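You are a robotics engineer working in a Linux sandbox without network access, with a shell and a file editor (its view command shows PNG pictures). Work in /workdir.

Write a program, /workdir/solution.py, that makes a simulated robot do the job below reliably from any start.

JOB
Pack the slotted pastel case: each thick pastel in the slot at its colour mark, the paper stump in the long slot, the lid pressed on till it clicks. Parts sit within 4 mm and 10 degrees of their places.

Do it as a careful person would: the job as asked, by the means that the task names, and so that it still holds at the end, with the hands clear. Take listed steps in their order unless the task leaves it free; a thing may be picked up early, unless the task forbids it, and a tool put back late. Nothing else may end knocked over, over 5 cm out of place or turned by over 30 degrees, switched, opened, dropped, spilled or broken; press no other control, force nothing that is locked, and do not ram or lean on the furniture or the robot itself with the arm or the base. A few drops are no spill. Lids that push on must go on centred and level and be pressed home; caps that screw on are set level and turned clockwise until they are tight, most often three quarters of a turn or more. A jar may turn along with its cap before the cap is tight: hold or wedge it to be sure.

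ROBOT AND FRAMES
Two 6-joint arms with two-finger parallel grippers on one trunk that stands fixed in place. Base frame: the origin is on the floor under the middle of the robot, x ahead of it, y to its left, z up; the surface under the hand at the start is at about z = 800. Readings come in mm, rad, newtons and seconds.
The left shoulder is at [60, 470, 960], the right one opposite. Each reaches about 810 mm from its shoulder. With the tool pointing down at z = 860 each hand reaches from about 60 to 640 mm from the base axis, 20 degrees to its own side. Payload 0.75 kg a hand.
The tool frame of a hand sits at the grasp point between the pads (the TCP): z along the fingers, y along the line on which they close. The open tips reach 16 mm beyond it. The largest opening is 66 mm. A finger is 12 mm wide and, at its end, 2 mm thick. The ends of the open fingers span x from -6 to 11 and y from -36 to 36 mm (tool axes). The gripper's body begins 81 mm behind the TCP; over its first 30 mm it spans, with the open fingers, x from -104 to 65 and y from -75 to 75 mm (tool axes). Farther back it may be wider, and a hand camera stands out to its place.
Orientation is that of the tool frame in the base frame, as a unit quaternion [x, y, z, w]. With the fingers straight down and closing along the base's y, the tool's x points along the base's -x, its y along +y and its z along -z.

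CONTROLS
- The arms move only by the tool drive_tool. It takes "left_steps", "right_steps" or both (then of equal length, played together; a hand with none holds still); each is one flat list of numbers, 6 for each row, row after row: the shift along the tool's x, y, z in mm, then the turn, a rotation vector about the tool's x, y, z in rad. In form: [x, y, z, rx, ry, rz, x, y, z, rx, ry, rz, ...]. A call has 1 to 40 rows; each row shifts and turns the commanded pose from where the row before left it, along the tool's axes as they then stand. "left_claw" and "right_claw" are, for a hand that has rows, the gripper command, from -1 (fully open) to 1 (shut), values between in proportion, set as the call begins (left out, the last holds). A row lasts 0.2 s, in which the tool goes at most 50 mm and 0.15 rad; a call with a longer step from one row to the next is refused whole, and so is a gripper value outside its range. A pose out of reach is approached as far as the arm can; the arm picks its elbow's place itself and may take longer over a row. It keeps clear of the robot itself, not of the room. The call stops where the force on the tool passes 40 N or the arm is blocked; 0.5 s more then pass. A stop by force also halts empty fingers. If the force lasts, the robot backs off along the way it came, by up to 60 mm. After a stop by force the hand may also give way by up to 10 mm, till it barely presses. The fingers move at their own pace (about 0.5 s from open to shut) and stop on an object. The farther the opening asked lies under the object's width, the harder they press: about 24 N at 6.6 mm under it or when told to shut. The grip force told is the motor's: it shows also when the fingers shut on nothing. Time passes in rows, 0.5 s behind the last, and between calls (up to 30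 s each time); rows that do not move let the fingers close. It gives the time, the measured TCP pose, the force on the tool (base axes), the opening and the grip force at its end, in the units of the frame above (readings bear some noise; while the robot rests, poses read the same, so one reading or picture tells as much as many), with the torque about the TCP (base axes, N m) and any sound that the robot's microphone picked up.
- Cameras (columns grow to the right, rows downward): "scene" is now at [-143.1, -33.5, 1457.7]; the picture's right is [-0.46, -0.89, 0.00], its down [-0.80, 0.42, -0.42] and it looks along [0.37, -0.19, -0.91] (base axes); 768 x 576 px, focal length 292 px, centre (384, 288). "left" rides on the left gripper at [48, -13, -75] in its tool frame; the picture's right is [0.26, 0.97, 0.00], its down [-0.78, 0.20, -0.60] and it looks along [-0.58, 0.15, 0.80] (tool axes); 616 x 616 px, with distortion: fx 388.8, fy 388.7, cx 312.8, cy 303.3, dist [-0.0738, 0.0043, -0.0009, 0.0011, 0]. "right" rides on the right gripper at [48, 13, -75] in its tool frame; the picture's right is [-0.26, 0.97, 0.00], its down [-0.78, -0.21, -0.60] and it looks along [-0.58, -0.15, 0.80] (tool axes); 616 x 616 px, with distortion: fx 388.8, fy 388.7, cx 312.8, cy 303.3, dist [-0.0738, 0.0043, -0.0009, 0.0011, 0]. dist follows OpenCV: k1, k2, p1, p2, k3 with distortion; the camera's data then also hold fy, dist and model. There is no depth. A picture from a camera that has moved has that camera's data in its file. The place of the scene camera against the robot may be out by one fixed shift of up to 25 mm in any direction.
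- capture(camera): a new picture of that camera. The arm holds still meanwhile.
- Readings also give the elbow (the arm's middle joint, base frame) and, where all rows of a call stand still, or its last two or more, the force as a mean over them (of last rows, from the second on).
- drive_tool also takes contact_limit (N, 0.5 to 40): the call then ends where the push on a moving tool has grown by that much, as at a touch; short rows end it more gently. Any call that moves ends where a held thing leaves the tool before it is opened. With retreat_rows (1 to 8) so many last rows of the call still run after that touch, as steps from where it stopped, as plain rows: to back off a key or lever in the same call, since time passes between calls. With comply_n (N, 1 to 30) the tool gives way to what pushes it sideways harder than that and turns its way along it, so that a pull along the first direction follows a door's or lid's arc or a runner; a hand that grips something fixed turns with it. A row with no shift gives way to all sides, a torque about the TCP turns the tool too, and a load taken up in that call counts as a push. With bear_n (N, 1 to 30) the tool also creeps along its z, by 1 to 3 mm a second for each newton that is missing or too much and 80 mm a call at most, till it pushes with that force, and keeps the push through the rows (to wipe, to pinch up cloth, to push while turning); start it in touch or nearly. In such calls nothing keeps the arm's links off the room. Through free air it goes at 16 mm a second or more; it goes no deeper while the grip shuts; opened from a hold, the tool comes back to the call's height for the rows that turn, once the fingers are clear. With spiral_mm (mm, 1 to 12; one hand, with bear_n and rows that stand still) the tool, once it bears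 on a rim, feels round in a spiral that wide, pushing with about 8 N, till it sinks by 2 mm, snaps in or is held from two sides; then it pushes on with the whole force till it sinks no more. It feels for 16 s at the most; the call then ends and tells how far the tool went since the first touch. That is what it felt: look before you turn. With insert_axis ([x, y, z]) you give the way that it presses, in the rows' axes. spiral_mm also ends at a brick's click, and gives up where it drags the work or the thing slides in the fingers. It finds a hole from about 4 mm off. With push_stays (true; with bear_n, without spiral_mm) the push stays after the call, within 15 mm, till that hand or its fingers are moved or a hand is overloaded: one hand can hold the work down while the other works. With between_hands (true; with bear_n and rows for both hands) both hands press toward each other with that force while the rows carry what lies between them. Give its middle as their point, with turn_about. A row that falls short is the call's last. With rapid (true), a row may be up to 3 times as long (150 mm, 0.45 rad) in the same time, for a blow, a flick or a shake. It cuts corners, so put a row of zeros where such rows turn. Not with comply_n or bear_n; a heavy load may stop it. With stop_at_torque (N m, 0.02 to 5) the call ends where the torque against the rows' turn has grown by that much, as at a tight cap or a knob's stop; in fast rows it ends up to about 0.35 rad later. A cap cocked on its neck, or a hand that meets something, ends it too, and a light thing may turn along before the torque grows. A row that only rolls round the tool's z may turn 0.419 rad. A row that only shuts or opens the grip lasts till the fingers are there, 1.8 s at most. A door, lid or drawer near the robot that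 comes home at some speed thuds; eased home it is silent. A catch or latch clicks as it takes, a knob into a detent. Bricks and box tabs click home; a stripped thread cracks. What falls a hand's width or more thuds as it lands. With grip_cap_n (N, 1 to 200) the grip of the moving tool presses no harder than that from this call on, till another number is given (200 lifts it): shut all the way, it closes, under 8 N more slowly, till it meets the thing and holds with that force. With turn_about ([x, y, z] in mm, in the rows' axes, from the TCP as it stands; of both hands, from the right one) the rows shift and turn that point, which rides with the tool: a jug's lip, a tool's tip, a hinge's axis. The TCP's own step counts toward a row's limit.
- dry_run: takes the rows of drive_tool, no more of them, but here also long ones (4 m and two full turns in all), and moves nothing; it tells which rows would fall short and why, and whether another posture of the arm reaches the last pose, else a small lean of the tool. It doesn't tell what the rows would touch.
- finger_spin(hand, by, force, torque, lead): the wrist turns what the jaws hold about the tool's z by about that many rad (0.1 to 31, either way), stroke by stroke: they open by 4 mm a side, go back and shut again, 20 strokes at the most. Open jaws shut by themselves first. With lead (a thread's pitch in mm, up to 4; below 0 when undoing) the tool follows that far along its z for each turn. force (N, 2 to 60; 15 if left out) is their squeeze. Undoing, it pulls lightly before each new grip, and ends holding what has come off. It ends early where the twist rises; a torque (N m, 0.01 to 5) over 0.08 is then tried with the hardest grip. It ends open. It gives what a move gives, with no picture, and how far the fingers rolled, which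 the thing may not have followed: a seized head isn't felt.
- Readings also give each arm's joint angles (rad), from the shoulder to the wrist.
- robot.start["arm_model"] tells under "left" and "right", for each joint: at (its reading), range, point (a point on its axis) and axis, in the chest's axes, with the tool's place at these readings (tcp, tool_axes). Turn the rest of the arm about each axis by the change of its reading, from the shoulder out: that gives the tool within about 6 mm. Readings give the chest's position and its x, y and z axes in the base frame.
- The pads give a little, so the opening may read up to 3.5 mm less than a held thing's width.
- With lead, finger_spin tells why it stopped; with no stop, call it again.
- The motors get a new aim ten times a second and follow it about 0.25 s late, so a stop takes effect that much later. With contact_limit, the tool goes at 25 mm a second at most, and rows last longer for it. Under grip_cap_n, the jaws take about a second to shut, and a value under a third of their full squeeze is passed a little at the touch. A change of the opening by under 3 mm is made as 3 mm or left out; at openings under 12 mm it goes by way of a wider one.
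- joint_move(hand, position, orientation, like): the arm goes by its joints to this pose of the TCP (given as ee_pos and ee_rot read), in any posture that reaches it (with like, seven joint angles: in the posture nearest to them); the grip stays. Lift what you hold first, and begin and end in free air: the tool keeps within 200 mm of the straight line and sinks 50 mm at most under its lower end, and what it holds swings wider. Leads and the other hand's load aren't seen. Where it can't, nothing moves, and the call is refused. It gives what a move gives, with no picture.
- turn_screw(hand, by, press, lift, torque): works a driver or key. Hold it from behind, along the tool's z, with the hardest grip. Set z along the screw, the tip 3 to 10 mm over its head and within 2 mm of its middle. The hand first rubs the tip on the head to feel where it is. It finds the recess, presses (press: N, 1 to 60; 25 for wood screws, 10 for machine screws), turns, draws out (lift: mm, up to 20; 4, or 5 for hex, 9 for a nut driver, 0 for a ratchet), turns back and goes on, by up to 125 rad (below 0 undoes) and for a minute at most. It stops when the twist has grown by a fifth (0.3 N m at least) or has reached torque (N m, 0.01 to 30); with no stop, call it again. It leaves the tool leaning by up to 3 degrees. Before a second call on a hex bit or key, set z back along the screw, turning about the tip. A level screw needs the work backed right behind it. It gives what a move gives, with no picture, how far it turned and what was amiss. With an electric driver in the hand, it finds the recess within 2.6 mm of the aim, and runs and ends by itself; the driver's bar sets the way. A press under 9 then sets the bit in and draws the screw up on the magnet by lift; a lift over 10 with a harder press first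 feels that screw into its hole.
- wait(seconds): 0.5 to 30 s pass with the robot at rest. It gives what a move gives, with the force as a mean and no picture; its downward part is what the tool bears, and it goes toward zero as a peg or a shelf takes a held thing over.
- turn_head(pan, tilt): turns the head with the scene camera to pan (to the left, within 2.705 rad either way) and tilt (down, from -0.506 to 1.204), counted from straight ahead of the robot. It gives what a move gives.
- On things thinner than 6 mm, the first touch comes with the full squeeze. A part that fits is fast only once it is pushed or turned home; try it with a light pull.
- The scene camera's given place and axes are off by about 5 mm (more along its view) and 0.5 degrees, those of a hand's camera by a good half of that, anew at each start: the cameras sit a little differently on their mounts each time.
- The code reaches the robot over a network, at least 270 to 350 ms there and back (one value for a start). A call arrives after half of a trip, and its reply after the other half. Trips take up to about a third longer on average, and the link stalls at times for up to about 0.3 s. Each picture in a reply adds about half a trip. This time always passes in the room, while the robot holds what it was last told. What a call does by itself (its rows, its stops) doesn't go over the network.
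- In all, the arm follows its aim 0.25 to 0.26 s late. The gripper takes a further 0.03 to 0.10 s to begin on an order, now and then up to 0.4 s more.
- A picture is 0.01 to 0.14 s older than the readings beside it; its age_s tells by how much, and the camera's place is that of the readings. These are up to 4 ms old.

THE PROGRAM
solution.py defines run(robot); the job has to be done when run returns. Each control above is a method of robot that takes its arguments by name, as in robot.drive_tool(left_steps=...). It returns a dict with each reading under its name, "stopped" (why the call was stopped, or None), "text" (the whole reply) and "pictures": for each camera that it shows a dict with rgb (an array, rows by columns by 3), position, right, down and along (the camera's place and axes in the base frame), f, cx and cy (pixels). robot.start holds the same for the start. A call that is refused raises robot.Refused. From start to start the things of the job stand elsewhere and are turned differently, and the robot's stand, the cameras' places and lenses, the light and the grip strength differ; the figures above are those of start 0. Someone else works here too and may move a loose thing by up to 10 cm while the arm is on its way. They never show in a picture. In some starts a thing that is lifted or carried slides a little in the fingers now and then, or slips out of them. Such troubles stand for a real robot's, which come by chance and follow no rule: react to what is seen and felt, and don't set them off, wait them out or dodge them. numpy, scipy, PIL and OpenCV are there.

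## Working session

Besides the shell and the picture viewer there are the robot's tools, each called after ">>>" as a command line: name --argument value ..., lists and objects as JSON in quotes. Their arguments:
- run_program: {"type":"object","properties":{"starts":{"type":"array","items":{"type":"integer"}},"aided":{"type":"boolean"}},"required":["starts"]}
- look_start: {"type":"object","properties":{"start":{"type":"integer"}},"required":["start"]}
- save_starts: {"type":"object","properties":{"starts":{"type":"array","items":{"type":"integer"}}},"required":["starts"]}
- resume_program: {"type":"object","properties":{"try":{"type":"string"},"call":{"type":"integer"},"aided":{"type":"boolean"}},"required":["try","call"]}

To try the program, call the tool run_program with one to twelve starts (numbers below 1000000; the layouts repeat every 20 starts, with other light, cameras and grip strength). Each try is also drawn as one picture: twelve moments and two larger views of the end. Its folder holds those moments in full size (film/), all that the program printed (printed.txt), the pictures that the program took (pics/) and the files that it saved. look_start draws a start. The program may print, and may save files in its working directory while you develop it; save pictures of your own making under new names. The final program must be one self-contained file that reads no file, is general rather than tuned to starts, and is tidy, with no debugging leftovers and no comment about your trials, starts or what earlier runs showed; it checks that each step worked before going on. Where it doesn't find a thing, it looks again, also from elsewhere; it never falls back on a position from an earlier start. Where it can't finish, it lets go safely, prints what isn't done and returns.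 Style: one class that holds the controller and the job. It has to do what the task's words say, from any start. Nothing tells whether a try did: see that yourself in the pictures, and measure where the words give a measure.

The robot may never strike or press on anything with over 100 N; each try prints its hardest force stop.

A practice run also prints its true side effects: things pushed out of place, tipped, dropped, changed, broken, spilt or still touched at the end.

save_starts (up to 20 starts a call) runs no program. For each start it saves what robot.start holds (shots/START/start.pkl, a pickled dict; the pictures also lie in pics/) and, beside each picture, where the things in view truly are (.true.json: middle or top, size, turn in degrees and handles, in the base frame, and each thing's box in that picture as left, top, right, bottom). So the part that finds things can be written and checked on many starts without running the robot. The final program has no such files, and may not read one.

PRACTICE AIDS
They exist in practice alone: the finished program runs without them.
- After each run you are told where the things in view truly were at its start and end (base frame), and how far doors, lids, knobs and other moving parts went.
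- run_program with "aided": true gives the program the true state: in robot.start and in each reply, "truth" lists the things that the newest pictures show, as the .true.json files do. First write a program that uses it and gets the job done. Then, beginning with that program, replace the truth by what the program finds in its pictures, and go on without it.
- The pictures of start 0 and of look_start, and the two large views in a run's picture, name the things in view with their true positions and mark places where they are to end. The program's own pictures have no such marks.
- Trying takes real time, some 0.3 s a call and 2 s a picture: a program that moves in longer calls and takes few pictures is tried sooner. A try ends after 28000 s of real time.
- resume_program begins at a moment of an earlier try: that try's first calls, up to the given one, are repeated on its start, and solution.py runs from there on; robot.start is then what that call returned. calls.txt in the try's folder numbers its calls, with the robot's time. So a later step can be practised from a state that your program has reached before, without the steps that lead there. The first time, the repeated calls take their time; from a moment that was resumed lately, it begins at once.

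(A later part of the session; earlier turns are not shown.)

```bash
cd /workdir && cat src/d_rods.py && cat t124.py t125.py t126.py
```

```text
    # ------------------------------------------------------------ planning grips

    def heights(self, points, but=None, margin=1.2):
        """How high the known things, save one rod, stand under some points."""
        def over(name, half, middle=0.0):
            return self.over(name, points, half, middle, margin)

        levels = [RIB_Z * over("board", BOARD_HALF), FOAM_Z * over("case", CASE_HALF),
                  LIP_Z * (over("case", LIP_HALF) & ~self.over("case", points, CASE_INNER, margin=-margin)),
                  LABEL_Z * over("case", (np.ptp(LABEL_X) / 2, LABEL_HALF), np.mean(LABEL_X)),
                  LID_Z * over("lid", CASE_HALF), HANDLE_Z * over("lid", HANDLE_HALF)]
        for rod in self.rods:
            if rod is not but:
                along, across, _ = ((points - rod.centre) @ frame_along(unit(rod.axis * [1, 1, 0]))).T
                bulge = np.sqrt(np.maximum((RADIUS + margin) ** 2 - across ** 2, 0))
                top = rod.centre[2] - self.table + along * rod.axis[2] + bulge
                levels.append(top * (abs(along) < rod.half + margin) * (bulge > 0))
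        return self.table + np.max(levels, 0)

    def clearance(self, tool, opening, but):
        """How far the fingers stay above everything while they close from an opening on a rod."""
        points = apply(tool, np.vstack([finger_points(side, width, (0, 3, 6, 10, 15, 22, 32))
                                        for side in (-1, 1) for width in (opening, opening - 14)]))
        return (points[:, 2] - self.heights(points, but)).min()

    def stance(self, hand, rod, grip, spot, openings, clearance, most_lift):
        """The best way to have a gripped rod at a spot: the tool's pose, raised clear of what lies about."""
        best = None
        for sign, roll in product((1, -1), (0, -0.13, 0.13, -0.26, 0.26, -0.39, 0.39)):
            tool = tool_for(grip, spot.centre, sign * spot.axis, roll)
            yaw, body = heading(sign * spot.axis), apply(tool, BODY)
            stretch = max(self.stretch(hand, tool), self.stretch(hand, shifted(tool, 30 * Z)))
            if abs(yaw) > 1.9 or stretch > MAX_STRETCH or body[:, 2].min() < self.table + 40:
                continue
            strain = ((roll / 0.2) ** 2 + (yaw / 1.6) ** 4 + (max(stretch - 560, 0) / 25) ** 2
                      + 1.5 * max(stretch - EASY_STRETCH - 2, 0)
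                      + (max(body[:, 0].max() - self.far_limit, 0) / 10) ** 2)
            for opening in openings:
                if best and strain + (openings[0] - opening) / 3 > best.cost:
                    break
                lift = max(0.0, clearance - self.clearance(tool, opening, rod))
                cost = strain + (openings[0] - opening) / 3 + lift / 2 + 8 * max(lift - most_lift, 0)
                if best is None or cost < best.cost:
                    best = SimpleNamespace(cost=cost, tool=shifted(tool, lift * Z), opening=opening, lift=lift)
        return best

    def picking(self, hand, rod, grip):
        return self.stance(hand, rod, grip, rod, (30, 26, 22), PICK_CLEARANCE, 3.5)

    def placing(self, hand, rod, grip, place):
        spot = self.berth(place)
        spot.centre = spot.centre + Z
        return self.stance(hand, rod, grip, spot, (24,), DROP_CLEARANCE, 9.0)

    def plan(self, rod, place):
        """Which hand takes a rod and which lays it down, and with what grips."""
        shifts = (STUMP_GRIP, PASS_OFFSET) if rod.name == STUMP else (0, -PASS_OFFSET, PASS_OFFSET)
        picks, drops = [], []
        for hand, shift, pitch in product(HANDS, shifts, PITCHES):
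            strain, grip = (pitch / 0.4) ** 2 * (1 if pitch > 0 else 4), make_grip(shift, pitch)
            for options, way in ((picks, self.picking(hand, rod, grip)), (drops, self.placing(hand, rod, grip, place))):
                if way:
                    options.append(SimpleNamespace(hand=hand, grip=grip, shift=shift, pitch=pitch, lift=way.lift,
                                                   cost=way.cost + strain))

        def cost(pick, drop):
            if rod.name == STUMP and drop.shift != STUMP_GRIP:
                return np.inf
            if pick.hand == drop.hand:
                same = (pick.shift, pick.pitch) == (drop.shift, drop.pitch)
                return pick.cost + drop.cost + abs(pick.shift) / 10 if same else np.inf
            apart = pick.shift * drop.shift < 0 and (pick.pitch - drop.pitch) * pick.shift <= 0
            return pick.cost + drop.cost + 2.5 if apart else np.inf

        best = min(product(picks, drops), key=lambda pair: cost(*pair), default=None)
        if best is None or cost(*best) == np.inf:
            raise Setback(f"the {title(rod.name)} or its place is out of reach")
        return best

    def meeting(self, grips):
        """Where a rod is to change hands, each leaning to its own side with its wrist well bent."""
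        best = None
        for aside, yaw, dip in sorted(product((0, -1, 1), (0, -1, 1), (0, 1, 2)), key=np.linalg.norm):
            cost = np.linalg.norm((aside, yaw, dip))
            if best and cost > best.cost:
                break
            spot, axis = np.array([PASS_X, 70.0 * aside, 0.0]), turn(0.3 * yaw * Z) @ turn(0.25 * dip * Y) @ X
            tools = {hand: tool_for(grip, spot, axis, -SIDE[hand] * PASS_ROLL) for hand, grip in grips.items()}
            rise = self.table + max(PASS_HEIGHT, *(45 - apply(tool, BODY)[:, 2].min() for tool in tools.values()))
            for hand, tool in tools.items():
                rows = self.route(hand, [shifted(tool, rise * Z)], 200)
                cost += (max(0.65 - rows[:, 4].min(), 0) / 0.1) ** 2 + (max(abs(rows[:, 3]).max() - 1.8, 0) / 0.2) ** 2
            if best is None or cost < best.cost:
                best = SimpleNamespace(cost=cost, spot=spot + rise * Z, axis=axis)
        return best.spot, best.axis

    # ------------------------------------------------------------ seeing a rod close by

    def aim_at(self, hand, rod):
        """Correct the place of a lying rod by a look from just above it; returns how far it was out, if it shows."""
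        views, before = [self.look(hand, "board", "case")], rod.centre
        if rod.support in views[0].missing:
            return self.confirm(hand, rod.support)
        seen = self.fit_lying(views, rod.half, rod.centre, rod.axis)
        tone = self.tone(views, seen)
        if seen.likeness < 0.21 or (tone is not None and wrong_hue(tone, rod.name)):
            return None
        self.lay(rod, seen.centre, seen.axis)
        return np.linalg.norm(rod.centre - before)

    def aim_at_held(self, hand, rod, views):
        """Correct the place of a rod that the other hand holds out, by one more look."""
        views.append(self.look(hand, "board", "case"))
        seen = fit_rod(sights_of(views), rod.half, rod.centre, rod.axis, (2.5, 2, 2, 1.2 / rod.half, 1.2 / rod.half))
        self.follow(OTHER[hand])
        return seen

    def measure_grip(self, hand, *names):
        """See how the rod sits in the fingers; returns the last view.

        An edge behind the rod can pass for its end, so a slide is judged against three backgrounds.
        """
        arm, fits = self.arms[hand], []
        centre, axis = FINGERS_DOWN @ arm.grip.centre, FINGERS_DOWN @ arm.grip.axis
        while True:
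            view = self.look(hand, *names)
            self.follow(hand)
            fits.append(fit_held_rod(view, pose(FINGERS_DOWN, 0) @ self.mount(hand), arm.load.half, centre, axis))
            if len(fits) == 3 or abs((fits[0].centre - centre) @ axis) < SMALL_SLIDE:
                break
            self.move(hand, shifted(self.tool(hand), SIDESTEP), speed=8)
        seen = sorted(fits, key=lambda fit: fit.centre @ axis)[len(fits) // 2]
        arm.grip = SimpleNamespace(centre=FINGERS_DOWN @ seen.centre, axis=FINGERS_DOWN @ seen.axis)
        self.place_loads()
        return view

    # ------------------------------------------------------------ handling the rods

    def holding(self, hand):
        return 12 < self.opening(hand) < 20

    def follow(self, hand):
        """Check that a hand still has its rod, and note where that is now."""
        self.place_loads()
        if not self.holding(hand):
            raise Setback(f"the {title(self.arms[hand].load.name)} slipped out of the {hand} hand")

    def reach(self, hand, tool, speed=10.0, **options):
        self.move(hand, tool, speed=speed, **options)
        self.settle(hand, tool)

    def close_on(self, hand, rod, seen):
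        """Shut the fingers on a rod, which centres it between them."""
        self.set_fingers(hand, 0, grip_cap_n=GRIP_FORCE)
        if not self.holding(hand):
            raise Setback(f"the {hand} hand missed the {title(rod.name)}")
        arm, local = self.arms[hand], invert(self.tool(hand))
        axis = local[:3, :3] @ seen.axis
        arm.load = rod
        arm.grip = SimpleNamespace(centre=apply(local, seen.centre) * [1, 0, 1],
                                   axis=unit(axis * [1, 0, 1]) * -np.sign(axis[0]))

    def straddle(self, hand, way):
        """Bring the fingers close round a lying rod, past the ribs beside it, and then as deep as they can go."""
        for rise in (0, 2, 4):
            tool = shifted(way.tool, rise * Z)
            self.reach(hand, tool)
            if way.opening > 24:
                self.set_fingers(hand, 21, grip_cap_n=GRIP_FORCE)
            if self.opening(hand) < 24:
                break
            self.set_fingers(hand, 31)
        self.move(hand, shifted(tool, -SINK * Z))

    def let_go(self, hand, opening):
        """Open the fingers and draw them back.  If hemmed in they ease off and rise, so as to lift nothing."""
        for rise in (3, 5, 8, 12):
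            self.set_fingers(hand, opening)
            if self.opening(hand) > opening - 4:
                break
            self.set_fingers(hand, max(self.opening(hand) - 4, 0))
            self.move(hand, backed(self.tool(hand), rise), speed=4)
        self.arms[hand].grip = self.arms[hand].load = None
        self.move(hand, backed(self.tool(hand), HOVER + 5), speed=12)

    def carry(self, hand, goal):
        self.travel(hand, goal, height=CARRY_HEIGHT, speed=22)
        self.follow(hand)

    def pick(self, hand, rod, grip):
        def approach():
            way = self.picking(hand, rod, grip)
            if not way:
                raise Setback(f"the {title(rod.name)} has got out of reach")
            return way

        self.park(OTHER[hand])
        error = np.inf
        for look, back in enumerate((HOVER, 22, 28, 22)):
            self.travel(hand, backed(approach().tool, back), height=CARRY_HEIGHT, opening=46)
            error = self.aim_at(hand, rod) or error
            if look and error < 4:
                break
        if error == np.inf and all(np.linalg.norm(rod.centre - spot) > 6 for spot in self.doubts):
            self.doubts.append(rod.centre)
            raise Setback(f"the {title(rod.name)} is not where it was")
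        way = approach()
        self.move(hand, backed(way.tool, 20), opening=way.opening, speed=12)
        self.straddle(hand, way)
        self.misses.append(rod.centre)
        self.close_on(hand, rod, rod)
        self.misses.pop()
        self.move(hand, shifted(way.tool, HOVER * Z), speed=12)
        self.measure_grip(hand)

    def pass_over(self, giver, shift, pitch):
        """Hand a rod to the other hand, low over the table; that takes it on the side of the shift."""
        taker, arm, views = OTHER[giver], self.arms[giver], []
        rod = arm.load
        spot, axis = self.meeting({giver: arm.grip, taker: make_grip(shift, pitch, PASS_DEPTH)})
        self.carry(giver, tool_for(arm.grip, spot, axis, -SIDE[giver] * PASS_ROLL))
        self.measure_grip(giver, "case")
        side, held = np.sign(shift), (TIP - arm.grip.centre) @ arm.grip.axis
        shift = side * max(side * shift, side * held + 2 * PASS_OFFSET)
        if abs(shift) > min(rod.half - 5.5, STUMP_BODY - 5):
            raise Setback(f"the {title(rod.name)} has slid too far to be handed over")
        grip, seen = make_grip(shift, pitch, PASS_DEPTH), rod

        def goal():
            return tool_for(grip, seen.centre, seen.axis * np.sign(seen.axis[0]), -SIDE[taker] * PASS_ROLL)

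        self.travel(taker, backed(goal(), HOVER + 10), opening=46)
        seen = self.aim_at_held(taker, rod, views)
        self.move(taker, backed(goal(), 20), opening=38, speed=12)
        seen = self.aim_at_held(taker, rod, views)
        self.reach(taker, goal())
        self.close_on(taker, rod, seen)
        self.let_go(giver, 30)
        self.park(giver)

    def line_up(self, hand, place, height):
        """Hold the rod over a place until a look shows it to be there; returns the way to lay it down."""
        arm, thing, confirmed = self.arms[hand], place[0], False
        way = self.placing(hand, arm.load, arm.grip, place)
        for _ in range(5):
            if not way:
                break
            hover = shifted(way.tool, height * Z)
            self.carry(hand, hover)
            if thing not in self.measure_grip(hand, thing).fits and not confirmed:
                self.confirm(hand, thing)
                confirmed, hover = True, self.tool(hand)
            way = self.placing(hand, arm.load, arm.grip, place)
            if way and np.linalg.norm((way.tool - hover)[:2, 3]) < 6:
                return way
        raise Setback(f"the {title(arm.load.name)} could not be brought over its place")

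    def put(self, hand, place):
        """Lay the rod that a hand holds in a slot or groove."""
        rod = self.arms[hand].load
        self.park(OTHER[hand])
        self.line_up(hand, place, 25)
        way = self.line_up(hand, place, 12)
        self.settle(hand, shifted(way.tool, 12 * Z), within=1.2)
        self.reach(hand, way.tool, speed=6)
        self.follow(hand)
        self.let_go(hand, way.opening)
        berth = self.berth(place)
        self.lay(rod, berth.centre, berth.axis)

    def free_grooves(self, rod):
        """The grooves of the board that a rod could be laid in, the nearest first."""
        grooves = [place for place in GROOVES if (place[1][1] == 0) == (rod.name == STUMP) and self.vacant(place, rod)]
        return sorted(grooves, key=lambda place: np.linalg.norm(self.berth(place).centre - rod.centre))

    def end_grips(self, rod):
        """Ways to take a pastel by its ends and lay it in a groove: cost, hand, groove and the two tool poses."""
        def crosswise(spot):
            return SimpleNamespace(centre=spot.centre, axis=unit(np.cross(Z, spot.axis)))

        for hand, place, shift, pitch in product(HANDS, self.free_grooves(rod)[:3], (0, -2.5, 2.5),
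                                                 np.radians((0, -15, 15, 30))):
            start, end = (self.stance(hand, rod, make_grip(shift, pitch), crosswise(spot), (62,), PICK_CLEARANCE, 3.5)
                          for spot in (rod, self.berth(place)))
            if start and end and start.lift < 4:
                yield start.cost + end.cost + abs(shift) / 2 + (pitch / 0.4) ** 2, hand, place, start.tool, end.tool

    def shift_by_ends(self, rod):
        """Move a pastel that leaves the fingers no room beside it into a groove, if it can be had by its ends."""
        best = min(self.end_grips(rod), key=lambda way: way[0], default=None)
        if best is None:
            return
        _, hand, place, start, end = best
        self.park(OTHER[hand])
        self.travel(hand, backed(start, HOVER), height=CARRY_HEIGHT, opening=62)
        self.look(hand, "board", "case")
        self.reach(hand, start)
        self.set_fingers(hand, 0, grip_cap_n=GRIP_FORCE)
        held = abs(self.opening(hand) - 2 * PASTEL_HALF) < 5
        if held:
            self.move(hand, shifted(start, HOVER * Z), speed=12)
            self.travel(hand, shifted(end, 20 * Z), height=CARRY_HEIGHT, speed=22)
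            self.look(hand, "board")
            self.reach(hand, shifted(end, Z), speed=6)
        self.let_go(hand, 58)
        if not held:
            raise Setback(f"the {hand} hand missed the ends of the {title(rod.name)}")
        self.lay(rod, self.berth(place).centre, self.berth(place).axis)

    def transfer(self, rod, place):
        """Take a rod to a slot or groove, and check that it lies in its slot."""
        pick, drop = self.plan(rod, place)
        if pick.lift > 4.5 and rod.name != STUMP:
            self.shift_by_ends(rod)
            pick, drop = self.plan(rod, place)
        self.pick(pick.hand, rod, pick.grip)
        if drop.hand != pick.hand:
            self.pass_over(pick.hand, drop.shift, drop.pitch)
        self.put(drop.hand, place)
        if place[0] == "case":
            self.set_fingers(drop.hand, FULL_OPENING)
            seen = self.check_slot(drop.hand, [self.look(drop.hand, "case")], rod.name, expected=True)
            if not (seen and seen.packed):
                raise Setback(f"the {title(rod.name)} does not seem to lie in its slot")
            self.note_packed(rod.name)

    def slide(self, rod):
        """Take a rod that lies at one end of its slot lightly by its sides, and draw it to the middle."""
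        def approach(hand, pitch):
            way = self.stance(hand, rod, make_grip(0, pitch), rod, (28, 24), SLIDE_CLEARANCE, 9.0)
            return way and SimpleNamespace(**vars(way), hand=hand, pitch=pitch)

        ways = filter(None, (approach(hand, pitch) for hand, pitch in product(HANDS, PITCHES)))
        way = min(ways, key=lambda way: way.cost + (way.pitch / 0.3) ** 2 + 3 * (way.hand == "left"), default=None)
        if way is None:
            return
        hand = way.hand
        self.park(OTHER[hand])
        self.travel(hand, backed(way.tool, 25), height=CARRY_HEIGHT, opening=FULL_OPENING)
        way = not self.look(hand, "case").missing and approach(hand, way.pitch)
        if not way:
            raise Setback("the case is not where it was")
        self.move(hand, backed(way.tool, 14), opening=way.opening, speed=8)
        self.reach(hand, way.tool, speed=6)
        self.set_fingers(hand, 0, grip_cap_n=SLIDE_FORCE)
        if self.holding(hand):
            middle = shifted(self.tool(hand), -np.clip(rod.offset, -PASTEL_PLAY, PASTEL_PLAY) * rod.axis)
            self.move(hand, middle)
            self.settle(hand, middle, within=0.5, tries=3)
        self.let_go(hand, way.opening)
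"""groups of views that a slot check used, with the truth"""
from rp import *
G=[]
for d in sorted(glob.glob('runs/01[4-9]_*')+glob.glob('runs/020_*')):
    if not os.path.exists(d+'/log.pkl'): continue
    r=Run(d,False); p=r.p; L=r.log; first=None; i=0
    def truth(e,nm):
        p.state=e['state']; b=p.berth(SLOTS[nm])
        if truth_of(e,nm) is None: return None
        return (true_rod2(e,nm,'case')[0]-b.centre)@frame_along(b.axis)
    while i<len(L):
        t=L[i]['tag'] and L[i]['tag'][0]
        if t=='seat':
            first=[L[i]['n']]; nm=L[i]['tag'][1]; close=[e['n'] for e in L[i+1:i+4] if e['tag']==('check_slot',)]
            G.append(dict(run=d,kind='seat',name=nm,first=first,close=close if len(close)==3 else [],true=truth(L[i],nm))); i+=1+len(close)
        elif t=='inspect' and all(e['tag']==('inspect',) for e in L[i:i+7]) and len(L[i:i+7])==7:
            first=[e['n'] for e in L[i:i+7]]; last=L[i+6]; i+=7; close={}
            while i+2<len(L) and L[i]['tag']==('check_slot',):
                e=L[i+1]; p.state=e['state']; v=e['camera']; ray=v[:3,:3]@unit(np.array([0,-.35,1])); aim=v[:3,3]+160*ray
                close[min(NAMES,key=lambda n:np.linalg.norm(p.berth(SLOTS[n]).centre-aim))]=[x['n'] for x in L[i:i+3]]; i+=3
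            for nm in NAMES: G.append(dict(run=d,kind='rows',name=nm,first=first,close=close.get(nm,[]),true=truth(last,nm)))
        else: i+=1
G=[g for g in G if g['true'] is not None]
pickle.dump(G,open('slots.pkl','wb'))
near=[g for g in G if np.linalg.norm(g['true'][:2])<25]
print(len(G),len(near),sum(bool(g['close']) for g in near),sum(abs(g['true'][0])>4 for g in near))
for g in near:
    if abs(g['true'][0])>3.4 or g['true'][2]>1.5: print(g['run'][5:],g['kind'],g['first'][0],g['name'],bool(g['close']),g['true'],end=' | ')
from rp import *
from multiprocessing import Pool
cv2.setNumThreads(1)
G=[g for g in pickle.load(open('slots.pkl','rb')) if np.linalg.norm(g['true'][:2])<25 and (g['close'] or g['true'][2]>1.5)]
runs={}
def load(g):
    r=runs.get(g['run']) or Run(g['run'],False); runs.clear(); runs[g['run']]=r; p=r.p
    vs=[r.view(n) for n in g['first']+g['close']]; ref=r.e[(g['first']+g['close'])[-1]]['state']; p.state=ref.copy(); p.rods=[]
    return p,vs[:len(g['first'])],vs[len(g['first']):]
def cands(p,views,name,alongs=(0,-6,6,-11,11)):
    b=p.berth(SLOTS[name],half_length(name)); out=[]
    for along in alongs:
        rise,doubt=np.clip(along,-7,7)*(0.4 if name==STUMP else 0.8),0.5+min(abs(along),6)/6
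        c,a=b.centre+along*b.axis+abs(rise)*Z,unit(b.axis+rise/b.half*Z)
        r=fit_rod(sights_of(views),b.half,c,a,(2,1.5,doubt,1/b.half,doubt/b.half),300)
        out.append(dict(off=(r.centre-b.centre)@frame_along(b.axis),tilt=np.degrees(np.arcsin(r.axis[2])),like=r.likeness,marks=r.marks,centre=r.centre,axis=r.axis))
    return out
def job(g):
    p,a,b=load(g); return dict(g,a=cands(p,a,g['name']),b=cands(p,b,g['name']) if b else None,j=cands(p,a+b,g['name']) if b else None)
if __name__=='__main__':
    with Pool(2) as P: R=P.map(job,G,4)
    pickle.dump(R,open('slots2.pkl','wb')); print(len(R))
from rp import *
R=pickle.load(open('slots2.pkl','rb'))
def over(c,name):
    play=STUMP_PLAY if name==STUMP else PASTEL_PLAY
    return max(abs(c['off'][0])-play,abs(c['off'][1])-PASTEL_PLAY)
def best(cs,k=5): return max(cs[:k],key=lambda c:c['like']+.005*(c is cs[0]))
def fmt(cs,name):
    if not cs: return '-'
    ins=[c for c in cs if over(c,name)<1.5]; outs=[c for c in cs if over(c,name)>=1.5]
    f=lambda l: '%.2f(%+.0f z%.0f t%+.0f)'%((c:=max(l,key=lambda c:c['like']))['like'],c['off'][0],c['off'][2],c['tilt']) if l else 'none'.ljust(15)
    return f(ins)+' '+f(outs)
for tag,get in (('first',lambda g:best(g['a'],3)),('close3',lambda g:best(g['b'],3)),('close5',lambda g:best(g['b'])),('joint3',lambda g:best(g['j'],3)),('joint5',lambda g:best(g['j']))):
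    L=[g for g in R if g['b']]; ride=np.array([g['true'][2]>1.5 for g in L]); say=np.array([over(get(g),g['name'])>=1.5 for g in L])
    print(tag,'missed',(ride&~say).sum(),'of',ride.sum(),'false',(say&~ride).sum(),'of',(~ride).sum())
for g in R:
    ride=g['true'][2]>1.5
    if not g['b'] or any((over(best(g[k]),g['name'])>=1.5)!=ride for k in 'bj'):
        print(g['run'][5:8],g['run'][-3:],g['kind'],g['first'][0],g['name'][:5],g['true'].round(),'|',fmt(g['a'],g['name']),'|',fmt(g['b'],g['name']),'|',fmt(g['j'],g['name']))
```

```bash
cd /workdir && timeout 300 python t126.py
```

```text
first missed 2 of 42 false 33 of 114
close3 missed 7 of 42 false 3 of 114
close5 missed 6 of 42 false 3 of 114
joint3 missed 3 of 42 false 3 of 114
joint5 missed 2 of 42 false 4 of 114
014 156 seat 59 teal [-0. -1.  0.] | 0.46(-1 z-0 t+0) 0.61(-10 z6 t-18) | 0.47(+2 z0 t-1) 0.42(-6 z3 t-17) | 0.49(-1 z4 t-12) 0.49(-7 z5 t-19)
014 170 seat 147 brown [ 2. -1.  1.] | 0.43(+5 z6 t+11) 0.43(+5 z6 t+13) | 0.41(+2 z0 t+2) 0.41(+5 z5 t+10) | 0.44(+2 z0 t+3) 0.44(+5 z5 t+10)
016 183 seat 176 brown [ 3. -0.  1.] | 0.43(+4 z5 t+9) 0.41(+5 z5 t+12) | 0.39(+2 z0 t+2) 0.40(+5 z4 t+10) | 0.40(+2 z0 t+2) 0.42(+5 z4 t+9)
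016 183 rows 181 brown [ 3. -0.  1.] | 0.48(+3 z2 t+12) none            | 0.39(+2 z1 t+2) 0.40(+5 z4 t+9) | 0.45(+3 z2 t+14) none           
017 207 seat 137 brown [ 3. -1.  1.] | 0.43(+5 z6 t+11) 0.42(+5 z6 t+12) | 0.39(+2 z0 t+2) 0.41(+5 z4 t+10) | 0.41(+2 z1 t+2) 0.42(+5 z5 t+9)
020 250 seat 97 black [13. -0.  7.] | 0.31(-3 z5 t-12) 0.33(+12 z5 t+20) | 0.31(-3 z2 t-17) 0.29(+12 z6 t+13) | 0.32(-3 z2 t-18) 0.32(+12 z6 t+3)
020 250 rows 198 black [13. -0.  7.] | 0.28(-2 z4 t-17) 0.33(+13 z8 t+16) | - | -
020 250 rows 228 black [13. -0.  7.] | 0.29(+2 z0 t+1) 0.35(+13 z9 t+16) | 0.32(-3 z2 t-17) 0.31(+12 z6 t+4) | 0.30(-3 z1 t-16) 0.32(+13 z8 t+15)
020 250 seat 271 black [7. 0. 6.] | 0.31(-2 z-0 t-0) 0.34(-11 z6 t-22) | - | -
020 250 rows 273 black [7. 0. 6.] | 0.30(+2 z-0 t+1) 0.37(+7 z6 t+14) | 0.31(-3 z2 t-9) 0.29(+8 z5 t+13) | 0.31(-3 z2 t-9) 0.34(+7 z6 t+14)
020 253 rows 209 stump [-8.  1.  2.] | 0.53(-0 z2 t-1) 0.68(-10 z3 t-3) | 0.47(-1 z1 t-2) 0.44(-9 z2 t-2) | 0.51(-0 z2 t-1) 0.69(-10 z3 t-3)
020 253 rows 234 stump [-4.  2.  2.] | 0.55(-1 z2 t+0) 0.66(-4 z0 t-0) | 0.56(-3 z0 t-0) 0.43(-6 z2 t-3) | 0.67(-4 z0 t-1) 0.67(-6 z2 t-3)
020 257 seat 84 black [9. 0. 6.] | 0.31(+1 z-0 t-0) 0.38(-5 z4 t-18) | 0.30(-3 z2 t-15) 0.29(+9 z7 t+12) | 0.33(-3 z1 t-15) 0.30(+9 z6 t+14)
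020 264 seat 140 cream [ 9. -1.  4.] | 0.50(-4 z6 t-18) 0.49(+8 z5 t+18) | - | -
```

```bash
cd /workdir && cat src/e_job.py && cat src/b_rods.py
```

```text
    # ------------------------------------------------------------ the lid

    def lid_place(self, name, lift=0.0, shift=0.0):
        """The lid's frame, with x toward the left, where it lies free or on the case, or off from there."""
        frame = self.frame(name)
        return facing_left(frame) @ pose(np.eye(3), [shift, 0, lift + LID_SEAT_Z * (name == "case")])

    def lid_grip(self, *places):
        """The most upright grip on the handle with which the arm reaches the lid in all these frames."""
        for pitch in np.radians((0, 10, 20, 28, 35, 42)):
            grip = make_grip(0, pitch, 7)
            tools = [shifted(tool_on_lid(grip, lid), lift * Z) for lid in places for lift in (-5, 40)]
            if max(self.stretch(LID_HAND, tool) for tool in tools) < EASY_STRETCH:
                return grip
        raise Setback("the lid or the case is out of reach")

    def take_lid(self):
        """Look at the case and the lid as the hand will stand to them, and take the lid."""
        hand = LID_HAND
        self.confirm(hand, "lid")
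        grip = self.lid_grip(self.lid_place("lid"), self.lid_place("case"))
        for name, back in (("case", 110), ("lid", 110), ("lid", 35), ("lid", 25)):
            self.travel(hand, backed(tool_on_lid(grip, self.lid_place(name)), back), opening=FULL_OPENING)
            if name not in self.look(hand, name, whole=back > 100).fits and back != 25:
                raise Setback(f"the {name} is not where it was")
        self.lift_lid(grip, self.lid_place("lid"))

    def lift_lid(self, grip, lid):
        """Shut the fingers on the handle of the lid that lies in this frame, and raise it clear of the case."""
        hand, tool = LID_HAND, tool_on_lid(grip, lid)
        self.reach(hand, tool, opening=34)
        self.set_fingers(hand, 0, grip_cap_n=200)
        if not self.holding(hand):
            raise Setback("the fingers missed the lid's handle")
        local = invert(self.tool(hand)) @ lid
        self.arms[hand].grip = SimpleNamespace(centre=apply(local, LID_GRIP_Z * Z) * [1, 0, 1],
                                               axis=unit(local[:3, 0] * [1, 0, 1]))
        self.move(hand, shifted(tool, (LID_SEAT_Z + LID_LIFT) * Z), speed=10)
        self.measure_lid()

    def fetch_lid(self):
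        """Find a lid that has slipped; if it has come down on the case, lay it back in its place."""
        hand = LID_HAND
        for pitch, yaw in ((-0.2, 0.0), (-0.1, 0.4), (-0.35, -0.4)):
            self.travel(hand, self.viewpoint(hand, self.fallen_lid, 300, pitch, yaw), height=100, opening=FULL_OPENING)
            lid = fit_fallen_lid(self.look(hand), self.fallen_lid)
            if lid is not None:
                break
        else:
            self.fallen_lid = None
            raise Setback("the lid that slipped was not found")
        if lid[2, 3] < self.table + 5:
            self.state[STATE["lid"]] = *lid[:2, 3], heading(lid[:, 0])
        else:
            grip = self.lid_grip(lid, self.lid_place("lid"))
            self.travel(hand, backed(tool_on_lid(grip, lid), 40), height=100)
            self.lift_lid(grip, lid)
            self.set_down(hand)
        self.fallen_lid = None

    def held_lid(self):
        """The lid's frame within the tool's."""
        grip = self.arms[LID_HAND].grip
        axes = FINGERS_DOWN @ frame_along(FINGERS_DOWN @ grip.axis)
        return pose(axes, grip.centre - LID_GRIP_Z * axes[:, 2])

    def measure_lid(self):
        """See how the lid sits in the fingers."""
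        hand = LID_HAND
        if not self.holding(hand):
            raise Setback("the lid slipped out of the fingers")
        rods, self.rods = self.rods, []
        view, self.rods = self.look(hand), rods
        lid = fit_held_lid(view, self.mount(hand), self.held_lid())
        if lid is None:
            raise Setback("the lid does not show as it should in the fingers")
        self.arms[hand].grip = SimpleNamespace(centre=apply(lid, LID_GRIP_Z * Z), axis=lid[:3, 0])

    def case_under_lid(self):
        """Whether the free hand's camera finds the case under the lid that is held over it."""
        hand, target = OTHER[LID_HAND], self.lid_place("case", 2, 70)[:3, 3]
        corners = list(product((-CASE_HALF[0], CASE_HALF[0]), (-CASE_HALF[1], CASE_HALF[1]), (0, LID_Z)))
        for pitch, roll in ((0.3, -0.65), (0.45, -0.4)):
            self.travel(hand, self.viewpoint(hand, target, 270, pitch, 0, roll, ahead=-0.3), opening=FULL_OPENING)
            view = self.look(hand)
            hide(view, apply(invert(view.camera) @ self.tool(LID_HAND) @ self.held_lid(), corners))
            fit = self.fit_thing(view, "case")
            if fit.good and fit.corner:
                return True
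        return False

    def lid_over(self, *place):
        return tool_on_lid(self.arms[LID_HAND].grip, self.lid_place(*place))

    def press_lid(self, shift):
        """Lower the lid level on the case and push it down, harder and harder, till it is heard to click."""
        hand, arm = LID_HAND, self.arms[LID_HAND]
        self.heard = ""
        self.move(hand, self.lid_over("case", -2, shift), speed=3)
        for _ in range(14):
            deeper = [shifted(arm.command, -depth * Z) for depth in (1.5, 3, 4.5, 4.5, 4.5)]
            if "snap" in self.heard or self.drive(hand, deeper):
                break
        return "snap" in self.heard

    def close_lid(self):
        """Put the lid on; where it does not click, lift it and try a little farther along the case."""
        hand = LID_HAND
        self.take_lid()
        for shift in (0.0, 1.5, -1.5):
            self.move(hand, self.lid_over("case", LID_LIFT), speed=18)
            self.measure_lid()
            self.settle(hand, self.lid_over("case", LID_LIFT), within=1.5)
            if not self.case_under_lid():
                raise Setback("the case is not under the lid")
            self.move(hand, self.lid_over("case", 9, shift), speed=4)
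            self.measure_lid()
            self.settle(hand, self.lid_over("case", 9, shift), within=0.5)
            if self.press_lid(shift):
                self.lid_closed, self.arms[hand].grip = True, None
                self.move(hand, self.tool(hand))
                return self.let_go(hand, 40)
        raise Setback("the lid did not click")

    # ------------------------------------------------------------ the job

    def pack_rods(self):
        """Take each loose rod to its slot, the stump last; one that blocks a slot makes way first."""
        while len(self.packed()) < len(self.rods):
            loose = sorted((rod for rod in self.rods if not rod.packed),
                           key=lambda rod: (rod.support != "case", NAMES.index(rod.name)))
            ready = [rod for rod in loose if self.vacant(SLOTS[rod.name], rod)]
            if ready:
                self.transfer(ready[0], SLOTS[ready[0].name])
            elif self.free_grooves(loose[0]):
                self.transfer(loose[0], self.free_grooves(loose[0])[0])
            else:
                raise Setback(f"there is no room to put the {title(loose[0].name)} aside")

    def centre_rods(self):
        """Once all are in, bring those that lie at an end of their slots to the middle, and look again."""
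        while self.centrings < CENTRINGS and len(self.packed()) == len(NAMES):
            astray = [rod for rod in self.rods if abs(rod.offset) > OFF_CENTRE]
            if not astray:
                return
            self.centrings += 1
            for rod in astray:
                self.slide(rod)
            self.inspect()

    def set_down(self, hand):
        """Lay down what a hand holds: the lid where it came from, a rod in a groove or slot within reach."""
        arm = self.arms[hand]
        if arm.load is None:
            self.travel(hand, self.lid_over("lid", 10), height=LID_GRIP_Z + LID_SEAT_Z + LID_LIFT, speed=15)
            self.move(hand, self.lid_over("lid", 0.5), speed=4)
            return self.let_go(hand, 40)
        own = [SLOTS[arm.load.name]] if self.vacant(SLOTS[arm.load.name], arm.load) else []
        for place in own + self.free_grooves(arm.load):
            if self.placing(hand, arm.load, arm.grip, place):
                return self.put(hand, place)
        self.lower_and_open(hand)

    def lower_and_open(self, hand):
        tool = self.tool(hand)
        below = apply(tool, self.arms[hand].grip.centre)
        height = self.heights(below[None], self.arms[hand].load, 25)[0] + (12 if self.arms[hand].load else LID_GRIP_Z)
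        self.move(hand, shifted(tool, (height - below[2]) * Z), speed=8)
        self.let_go(hand, 30)

    def recover(self):
        """After a setback: draw the empty hands back, lay down what is still held, and clear the view."""
        for hand in sorted(HANDS, key=lambda hand: self.arms[hand].grip is not None and self.holding(hand)):
            arm = self.arms[hand]
            try:
                if arm.grip and self.holding(hand):
                    self.move(hand, shifted(self.tool(hand), 15 * Z), speed=8)
                    self.set_down(hand)
            except Setback as trouble:
                print(f"While laying down what was held, {trouble}.")
            try:
                if arm.grip and not arm.load and not self.holding(hand):
                    self.fallen_lid = np.r_[self.tool(hand)[:2, 3], self.table + LID_Z]
                elif arm.grip and self.holding(hand):
                    self.lower_and_open(hand)
                if self.tool(hand)[2, 3] < self.table + 120:
                    self.let_go(hand, max(26, self.opening(hand)))
                arm.grip = arm.load = None
                self.park(hand)
            except Setback as trouble:
                print(f"While drawing back, {trouble}.")

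    def attempt(self, number):
        if not np.isfinite(self.far_limit):
            self.prepare()
        if self.fallen_lid is not None:
            self.fetch_lid()
        self.take_stock(yaw=(0.0, 0.35, -0.35)[number % 3])
        if len(self.packed()) < len(self.rods):
            self.pack_rods()
            self.inspect()
        self.centre_rods()
        if len(self.packed()) < len(NAMES):
            raise Setback("not everything is in its slot")
        self.close_lid()

    def do_job(self):
        for number in range(ATTEMPTS):
            try:
                if not self.lid_closed:
                    self.attempt(number)
                for hand in HANDS:
                    self.park(hand)
                break
            except (Setback, np.linalg.LinAlgError, cv2.error) as trouble:
                print(f"Setback: {trouble}.")
                self.recover()
        missing = [title(name) for name in NAMES if name not in self.packed()]
        print("The case is packed and shut." if self.lid_closed else
              f"Not done: the lid is not on; not in their slots: {', '.join(missing) or 'none'}.")


# ---------------------------------------------------------------- rods in pictures

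PIECE_WEIGHTS = np.repeat([1, 1.5], [8, 4])
LANES = (-0.7, -0.35, 0, 0.35, 0.7)    # across a rod's face, where its colours are taken


def rod_outline(eye, centres, axes, half):
    """Outline points and outward directions of many rods from one eye: (rod, piece, point, xyz).

    Four pieces run along each side, then two across each end.
    """
    axis, toward = axes[:, None, None], (eye - centres)[:, None, None]
    along = (toward * axis).sum(-1, keepdims=True)
    up, near = unit(toward - along * axis), RADIUS / np.linalg.norm(toward - along * axis, axis=-1, keepdims=True)
    side, signs = np.cross(axis, up), np.float32([-1, 1])[:, None, None]
    flank = near * up + signs.repeat(4, 0) * np.sqrt(np.maximum(1 - near ** 2, 0)) * side
    body = STUMP_BODY if half == STUMP_HALF else half - ROUNDING
    sides = np.tile(np.linspace(-body, body, 16, dtype=np.float32), 2).reshape(8, 4, 1) * axis + RADIUS * flank
    signs, across = signs.repeat(2, 0), np.tile(np.linspace(-0.75, 0.75, 8, dtype=np.float32), 2).reshape(4, 4, 1)
    if half == STUMP_HALF:
        width, taper = abs(across) + 0.15, STUMP_APEX - body
        rise = np.clip((STUMP_APEX - signs * along) * near / taper, -0.9, 0.9)
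        radial = rise * up + np.sign(across) * np.sqrt(1 - rise ** 2) * side
        ends = signs * (STUMP_APEX - taper * width) * axis + RADIUS * width * radial
        outward = unit(taper * radial + signs * RADIUS * axis) * np.ones_like(width)
    else:
        rim, height = np.sign(half - signs * along) * up, np.sqrt(1 - across ** 2)
        ends = signs * body * axis + (RADIUS - ROUNDING) * (height * rim + across * side)
        outward = unit(np.cross(toward - ends, height * side - across * rim))
        outward *= np.sign((outward * signs * axis).sum(-1, keepdims=True))
        ends += ROUNDING * outward
    return (centres[:, None, None] + np.concatenate([sides, ends], 1),
            np.concatenate([np.broadcast_to(flank, sides.shape), outward], 1))


def rod_face(eye, centres, axes, half, rows, lanes):
    """Points on the side of many rods that faces an eye: (rod, row, lane, xyz)."""
    axis, toward = axes[:, None, None], (eye - centres)[:, None, None]
    up = unit(toward - (toward * axis).sum(-1, keepdims=True) * axis)
    along = min(0.72 * half, 0.85 * STUMP_BODY) * np.linspace(-1, 1, rows, dtype=np.float32)[:, None, None]
    across = np.float32(lanes)[:, None]
    radial = np.sqrt(1 - across ** 2) * up + across * np.cross(axis, up)
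    return centres[:, None, None] + along * axis + RADIUS * radial


def look_up(view, points):
    """The tones at an array of points in the camera's frame, and which of them are not behind the fingers."""
    pixels = project(view.picture, points).reshape(len(points), -1, 2)
    return sample(view.tones, pixels).reshape(points.shape), sample(view.free, pixels).reshape(points.shape[:-1]) > 0.99


def roughness(view, centres, axes, half):
    """How uneven the faces of many rods, given in the camera's frame, look."""
    face, rows = look_up(view, rod_face(0, centres, axes, half, 10 if half == PASTEL_HALF else 22, (-0.45, 0, 0.45)))
    rows = rows.all(2)[:, 2:] & rows.all(2)[:, :-2]
    changes = (np.linalg.norm(np.diff(face[:, 1:].mean(2), axis=1), axis=-1)
               + abs(np.diff(face[..., 0], 2, axis=1)).mean(2)
               + 0.2 * abs(np.diff(face[:, 2:, :, 0], 2, axis=2))[..., 0])
    return ((changes * rows).sum(1) + 0.1) / (rows.sum(1) + 0.5)


def outline_evidence(view, camera, centres, axes, half, gap):
    """How well each outline piece of many rods stands out round a smooth inside (0 to 1), and whether it shows.

    On a held rod the fingers cast their shadows, so there the inside only has to match the view's palette.
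    """
    local = invert(camera)
    centres, axes = np.float32(apply(local, centres)), np.float32(axes @ local[:3, :3].T)
    points, outward = rod_outline(0, centres, axes, half)
    edge, shown = look_up(view, np.stack([points + gap * outward, points - gap * outward], 2))
    contrast = np.minimum(np.linalg.norm((edge[:, :, 0] - edge[:, :, 1]).mean(2), axis=-1), 0.6)
    unrest = 0.5 * np.linalg.norm(np.diff(edge[:, :, 1], 2, axis=2), axis=-1).mean(2)
    if view.palette is None:
        unrest += 2.5 * roughness(view, centres, axes, half)[:, None]
    else:
        inside, outside = (np.linalg.norm((look_up(view, points + step * outward)[0].mean(2)[:, :, None] - view.palette)
                                          * [0.5, 1, 1], axis=-1).min(2) for step in (-gap - 0.7, gap + 0.7))
        contrast, unrest = np.minimum(contrast, 0.1 + 3 * outside), unrest + 0.05 + 2 * inside
    return contrast / (contrast + 0.02 + unrest), shown.all((2, 3))


def outline_marks(sights, centres, axes, half, gap):
    """The evidence for the two sides and the two ends of many rods, and in how many views they show."""
    total, count = np.zeros((2, len(axes), 12))
    for view, camera in sights:
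        inside = np.flatnonzero(sample(view.near_free, project(view.picture, apply(invert(camera), centres))[None])[0])
        if len(inside):
            evidence, shown = outline_evidence(view, camera, centres[inside], axes[inside], half, gap)
            total[inside] += evidence * shown
            count[inside] += shown
    total, count = (np.add.reduceat(values, [0, 4, 8, 10], 1) / [4, 4, 2, 2] for values in (total, count))
    return (total + 0.06) / (count + 0.4), count


def likeness(marks, half):
    """How much like a rod an outline is.  A pastel shows mostly by its sides, the stump by its cones."""
    marks = np.concatenate([np.sort(marks[..., :2]), marks[..., 2:]], -1)
    weights = (0.3, 0.3, 0.2, 0.2) if half == PASTEL_HALF else (0.08, 0.32, 0.3, 0.3)
    return np.exp(np.log(marks + 0.1) @ weights) - 0.1


def fit_rod(sights, half, centre, axis, doubt, count=400):
    """The rod near a guess whose outline shows best in some views, each given with its camera's pose.

    The doubt is that along, across and above the guess, and that of its yaw and its tilt.
    """
    frame, noise = frame_along(axis), np.random.default_rng(0)
    mean, spread = np.zeros(5), np.eye(5)

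    def rods(steps):
        steps = np.atleast_2d(steps) * doubt
        return centre + steps[:, :3] @ frame.T, unit(np.c_[np.ones(len(steps)), steps[:, 3:]]) @ frame.T

    for gap in (2.0, 1.7, 1.4, 1.1, 0.9, 0.8, 0.7):
        steps = noise.multivariate_normal(mean, spread, count)
        score = -0.08 * (steps ** 2).sum(1)
        for view, camera in sights:
            evidence, shown = outline_evidence(view, camera, *rods(steps), half, gap)
            usual = (evidence * shown).sum(0) / np.maximum(shown.sum(0), 1)
            score += np.where(shown, evidence, usual) @ (PIECE_WEIGHTS * (shown.mean(0) > 0.7))
        best = steps[np.argsort(-score)[:count // 12]]
        mean, spread = best.mean(0), 1.3 * np.cov(best.T) + 0.1 * spread
    centres, axes = rods(mean)
    marks, seen = outline_marks(sights, centres, axes, half, 1.0)
    return SimpleNamespace(centre=centres[0], axis=axes[0], half=half, marks=marks[0], seen=seen[0],
                           likeness=likeness(marks[0], half), name=None, tone=None, support=None,
                           examined=False, packed=False, stray=0.0, misses=0)


def fit_held_rod(view, camera, half, centre, axis):
    """The rod in the fingers: about where it was, unless its outline clearly shows that it has slid."""
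    face = rod_face(camera[:3, 3], centre[None], axis[None], 0.75 * half, 8, LANES)
    view.free = view.near_free = np.ones_like(view.free)
    view.palette = look_up(view, apply(invert(camera), face))[0].reshape(-1, 3)
    fits = [fit_rod([(view, camera)], half, centre, axis, (1.5, 0.5, 0.8, 0.01, 0.02))]
    fits += [fit_rod([(view, camera)], half, centre + slide * axis, axis, (2.0, 0.5, 0.8, 0.01, 0.05), 250)
             for slide in (0, -5, 5, -10, 10, -15, 15)]
    centres, axes = (np.array([getattr(fit, part) for fit in fits]) for part in ("centre", "axis"))
    evidence, shown = outline_evidence(view, camera, centres, axes, half, 0.5)
    gain = np.where(shown, evidence, 0.3) - np.where(shown[0], evidence[0], 0.6)
    gain = np.where(shown & shown[0], gain, np.minimum(gain, 0) * (shown | shown[0])) * PIECE_WEIGHTS
    slide, sides, ends = abs((centres - centre) @ axis), gain[:, :8].sum(1), gain[:, 8:].sum(1)
    gain = ends + np.where(slide > 3, np.minimum(sides, 0), sides)
    gain[1:] -= 0.55 + 0.03 * slide[1:]
    return fits[gain.argmax()]


def slot_offset(views, berth):
    """How far along its slot a rod lies from the middle, by where its own colours end."""
    half, steps = berth.half, np.arange(-5, 5.1, 0.25)
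    rod = fit_rod(sights_of(views), half, berth.centre, berth.axis, (2, 1.5, 0.2, 1.6 / half, 0.2 / half), 300)
    centres = rod.centre + np.outer(steps - (rod.centre - berth.centre) @ berth.axis, berth.axis)
    axes, score = np.tile(rod.axis, (len(steps), 1)), -0.002 * steps ** 2
    for view in views:
        eye, local = view.camera[:3, 3], invert(view.camera)
        face, shown = look_up(view, apply(local, rod_face(eye, rod.centre[None], rod.axis[None], half, 8, LANES)))
        if shown.sum() >= 10:
            ends, outward = np.array(rod_outline(eye, centres, axes, half))[:, :, 8:].reshape(2, len(steps), -1, 1, 3)
            across, seen = look_up(view, apply(local, ends + np.c_[[-2, -0.8, 0.8]] * outward))
            foreign = np.linalg.norm((across[:, :, :1] - face[shown]) * [0.5, 1, 1], axis=-1).min(2)
            contrast = np.minimum(np.linalg.norm(across[:, :, 1] - across[:, :, 2], axis=-1), 0.8)
            score += (contrast / (contrast + 0.25 + 2 * foreign) * seen.all((0, 2))).mean(1)
    return steps[gaussian_filter1d(score, 2, mode="nearest").argmax()]


def unburnt(tone):
    """How far the hues of some tones can be trusted, which they cannot where the green is burnt out."""
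    green = np.exp(tone @ [1, -2 / 9, 2 / 9]) - 12
    return np.clip((252 - green) / 15, 0.02, 1)


def rod_tone(view, rod):
    """The lightness and the hues of the shadier half of a rod's face, the other half's lightness; and their weights."""
    face = rod_face(view.camera[:3, 3], rod.centre[None], rod.axis[None], rod.half, 12, np.linspace(-0.8, 0.8, 9))
    face, shown = look_up(view, apply(invert(view.camera), face[0]))
    face = face[shown.all(1)].reshape(-1, 3)
    if len(face) < 50:
        return None
    shady, bright = np.array_split(face[np.argsort(face[:, 0])], 2)
    shadiest = shady[:2 * len(shady) // 3]
    trust = unburnt(shadiest)
    return (np.r_[shady[:, 0].mean(), np.average(shadiest[:, 1:], 0, trust), bright[:, 0].mean()],
            np.r_[1, trust.mean(), trust.mean(), 1])


def scan_rods(sights, half, spots, count):
    """The best rough guesses (middle, axis) for rods that lie at some of the spots."""
    yaws = np.arange(0, np.pi, np.radians(15 if half == PASTEL_HALF else 5))
    axes = np.c_[np.cos(yaws), np.sin(yaws), 0 * yaws]
    scores = likeness(np.array([outline_marks(sights, spots, np.tile(axis, (len(spots), 1)), half, 2.5)[0]
                                for axis in axes]), half)
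    guesses = []
    for _ in range(count):
        turned, best = np.unravel_index(scores.argmax(), scores.shape)
        guesses.append((spots[best], axes[turned]))
        local = abs((spots - spots[best]) @ frame_along(axes[turned]))
        scores[np.ix_(abs(axes @ axes[turned]) > 0.8, (local[:, 0] < 0.5 * half) & (local[:, 1] < 7))] = -np.inf
    return guesses


def sights_of(views):
    return [(view, view.camera) for view in views]


def hide_rods(view, rods):
    for rod in rods:
        outline = rod_outline(view.camera[:3, 3], rod.centre[None], rod.axis[None], rod.half)[0]
        hide(view, apply(invert(view.camera), outline.reshape(-1, 3)), 3)


def rod_distance(one, other):
    """How near the axes of two rods come to each other."""
    steps = np.linspace(-1, 1, 15)
    first, second = (rod.centre + np.outer(steps * (rod.half - RADIUS), rod.axis) for rod in (one, other))
    return np.linalg.norm(first[:, None] - second, axis=2).min()


def title(name):
    return "paper stump" if name == STUMP else f"{name} pastel"


def half_length(name):
    return STUMP_HALF if name == STUMP else PASTEL_HALF


def colour_misfit(tone, name):
    """How far a tone lies from a rod's colour, in units of its usual scatter."""
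    colour = np.array(TONES[name])
    scatter = [0.07, 0.04, 0.04] + 0.12 * abs(colour) + 0.07 * np.linalg.norm(colour) + 0.12 * (name == "black")
    return np.linalg.norm((tone[:3] - colour) / scatter)


def wrong_hue(tone, name):
    """Whether a tone is plainly not a rod's, even if that lies in warmer or cooler light than the ground."""
    hue = np.array(TONES[name][1:])
    misfits = np.linalg.norm(tone[1:3] - hue - np.outer((-1, 0, 1), LAMP_HUE), axis=1)
    return misfits.min() > 0.45 + 0.35 * np.linalg.norm(hue)


def like_foam(tone):
    return np.linalg.norm(tone[1:3] - FOAM_TONE[1:]) < 0.3 and abs(tone[3] - FOAM_TONE[0]) < 0.29


def depth_of_colour(tone, name):
    """How far a tone lies on the way from what an empty place shows (0) to a rod's colour (1)."""
    if name == "black":
        return -tone[0] / 0.8
    way = np.subtract(TONES[name], FOAM_TONE) + [0.1, 0, 0]
    return (tone[[3, 1, 2]] - FOAM_TONE - [0.1, 0, 0]) @ way / (way @ way)


def likeness_as(rod, name):
    """On the dark table the black pastel shows faintly all round, while a shadow has one or two strong edges."""
    return likeness(np.minimum(rod.marks, 0.36), rod.half) if name == "black" else rod.likeness


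def merit(rod, name):
    """How likely it is, on a log scale, that something seen is the named rod rather than none."""
    if rod.tone is None or rod.half != half_length(name) or (rod.stray > 15 and likeness_as(rod, name) < 0.37):
        return -99.0
    return ((likeness_as(rod, name) - 0.2) / 0.03 - 4 * np.log1p(colour_misfit(rod.tone, name) ** 2 / 6)
            - 25 * max(0.55 - depth_of_colour(rod.tone, name), 0) - min((rod.stray / 15) ** 2, 6))


def convincing(rod):
    if rod.stray > 15 or rod.misses or colour_misfit(rod.tone, rod.name) > 3.5:
        return False
    enough = SURE if not rod.examined else 0.275 if rod.name == "black" else 0.36
    return likeness_as(rod, rod.name) > enough


def sort_pale(rods, loyalty):
    """Give out the pale pastels' names anew, by how they differ from each other, which depends little on the light.

    The loyalty is what it counts for a rod to keep its name.
    """
    pale = [rod for rod in rods if rod.name in PALE and rod.tone is not None]
    names = [rod.name for rod in pale]
    suits = np.reshape([rod.tone[[3, 1, 2]] @ TONES[name] for rod in pale for name in names], (len(pale), len(pale)))
    for row, column in zip(*linear_sum_assignment(suits + loyalty * np.eye(len(pale)), maximize=True)):
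        pale[row].name = names[column]
    return rods


def name_rods(seen, names, settled):
    """Choose among things seen, apart from the settled rods, the ones that fit the names best."""
    kept = []
    for rod in sorted(seen, key=lambda rod: -max(merit(rod, name) + 3 * (name == STUMP) for name in NAMES)):
        if all(rod_distance(rod, other) > 12 for other in kept + settled):
            kept.append(rod)
    merits = np.reshape([max(merit(rod, name), 0) / (1 + rod.misses) for rod in kept for name in names],
                        (len(kept), len(names)))
    chosen = [pair for pair in zip(*linear_sum_assignment(merits, maximize=True)) if merits[pair] > 0]
    for row, column in chosen:
        kept[row].name = names[column]
    return sort_pale([kept[row] for row, _ in chosen], loyalty=0.004)
```

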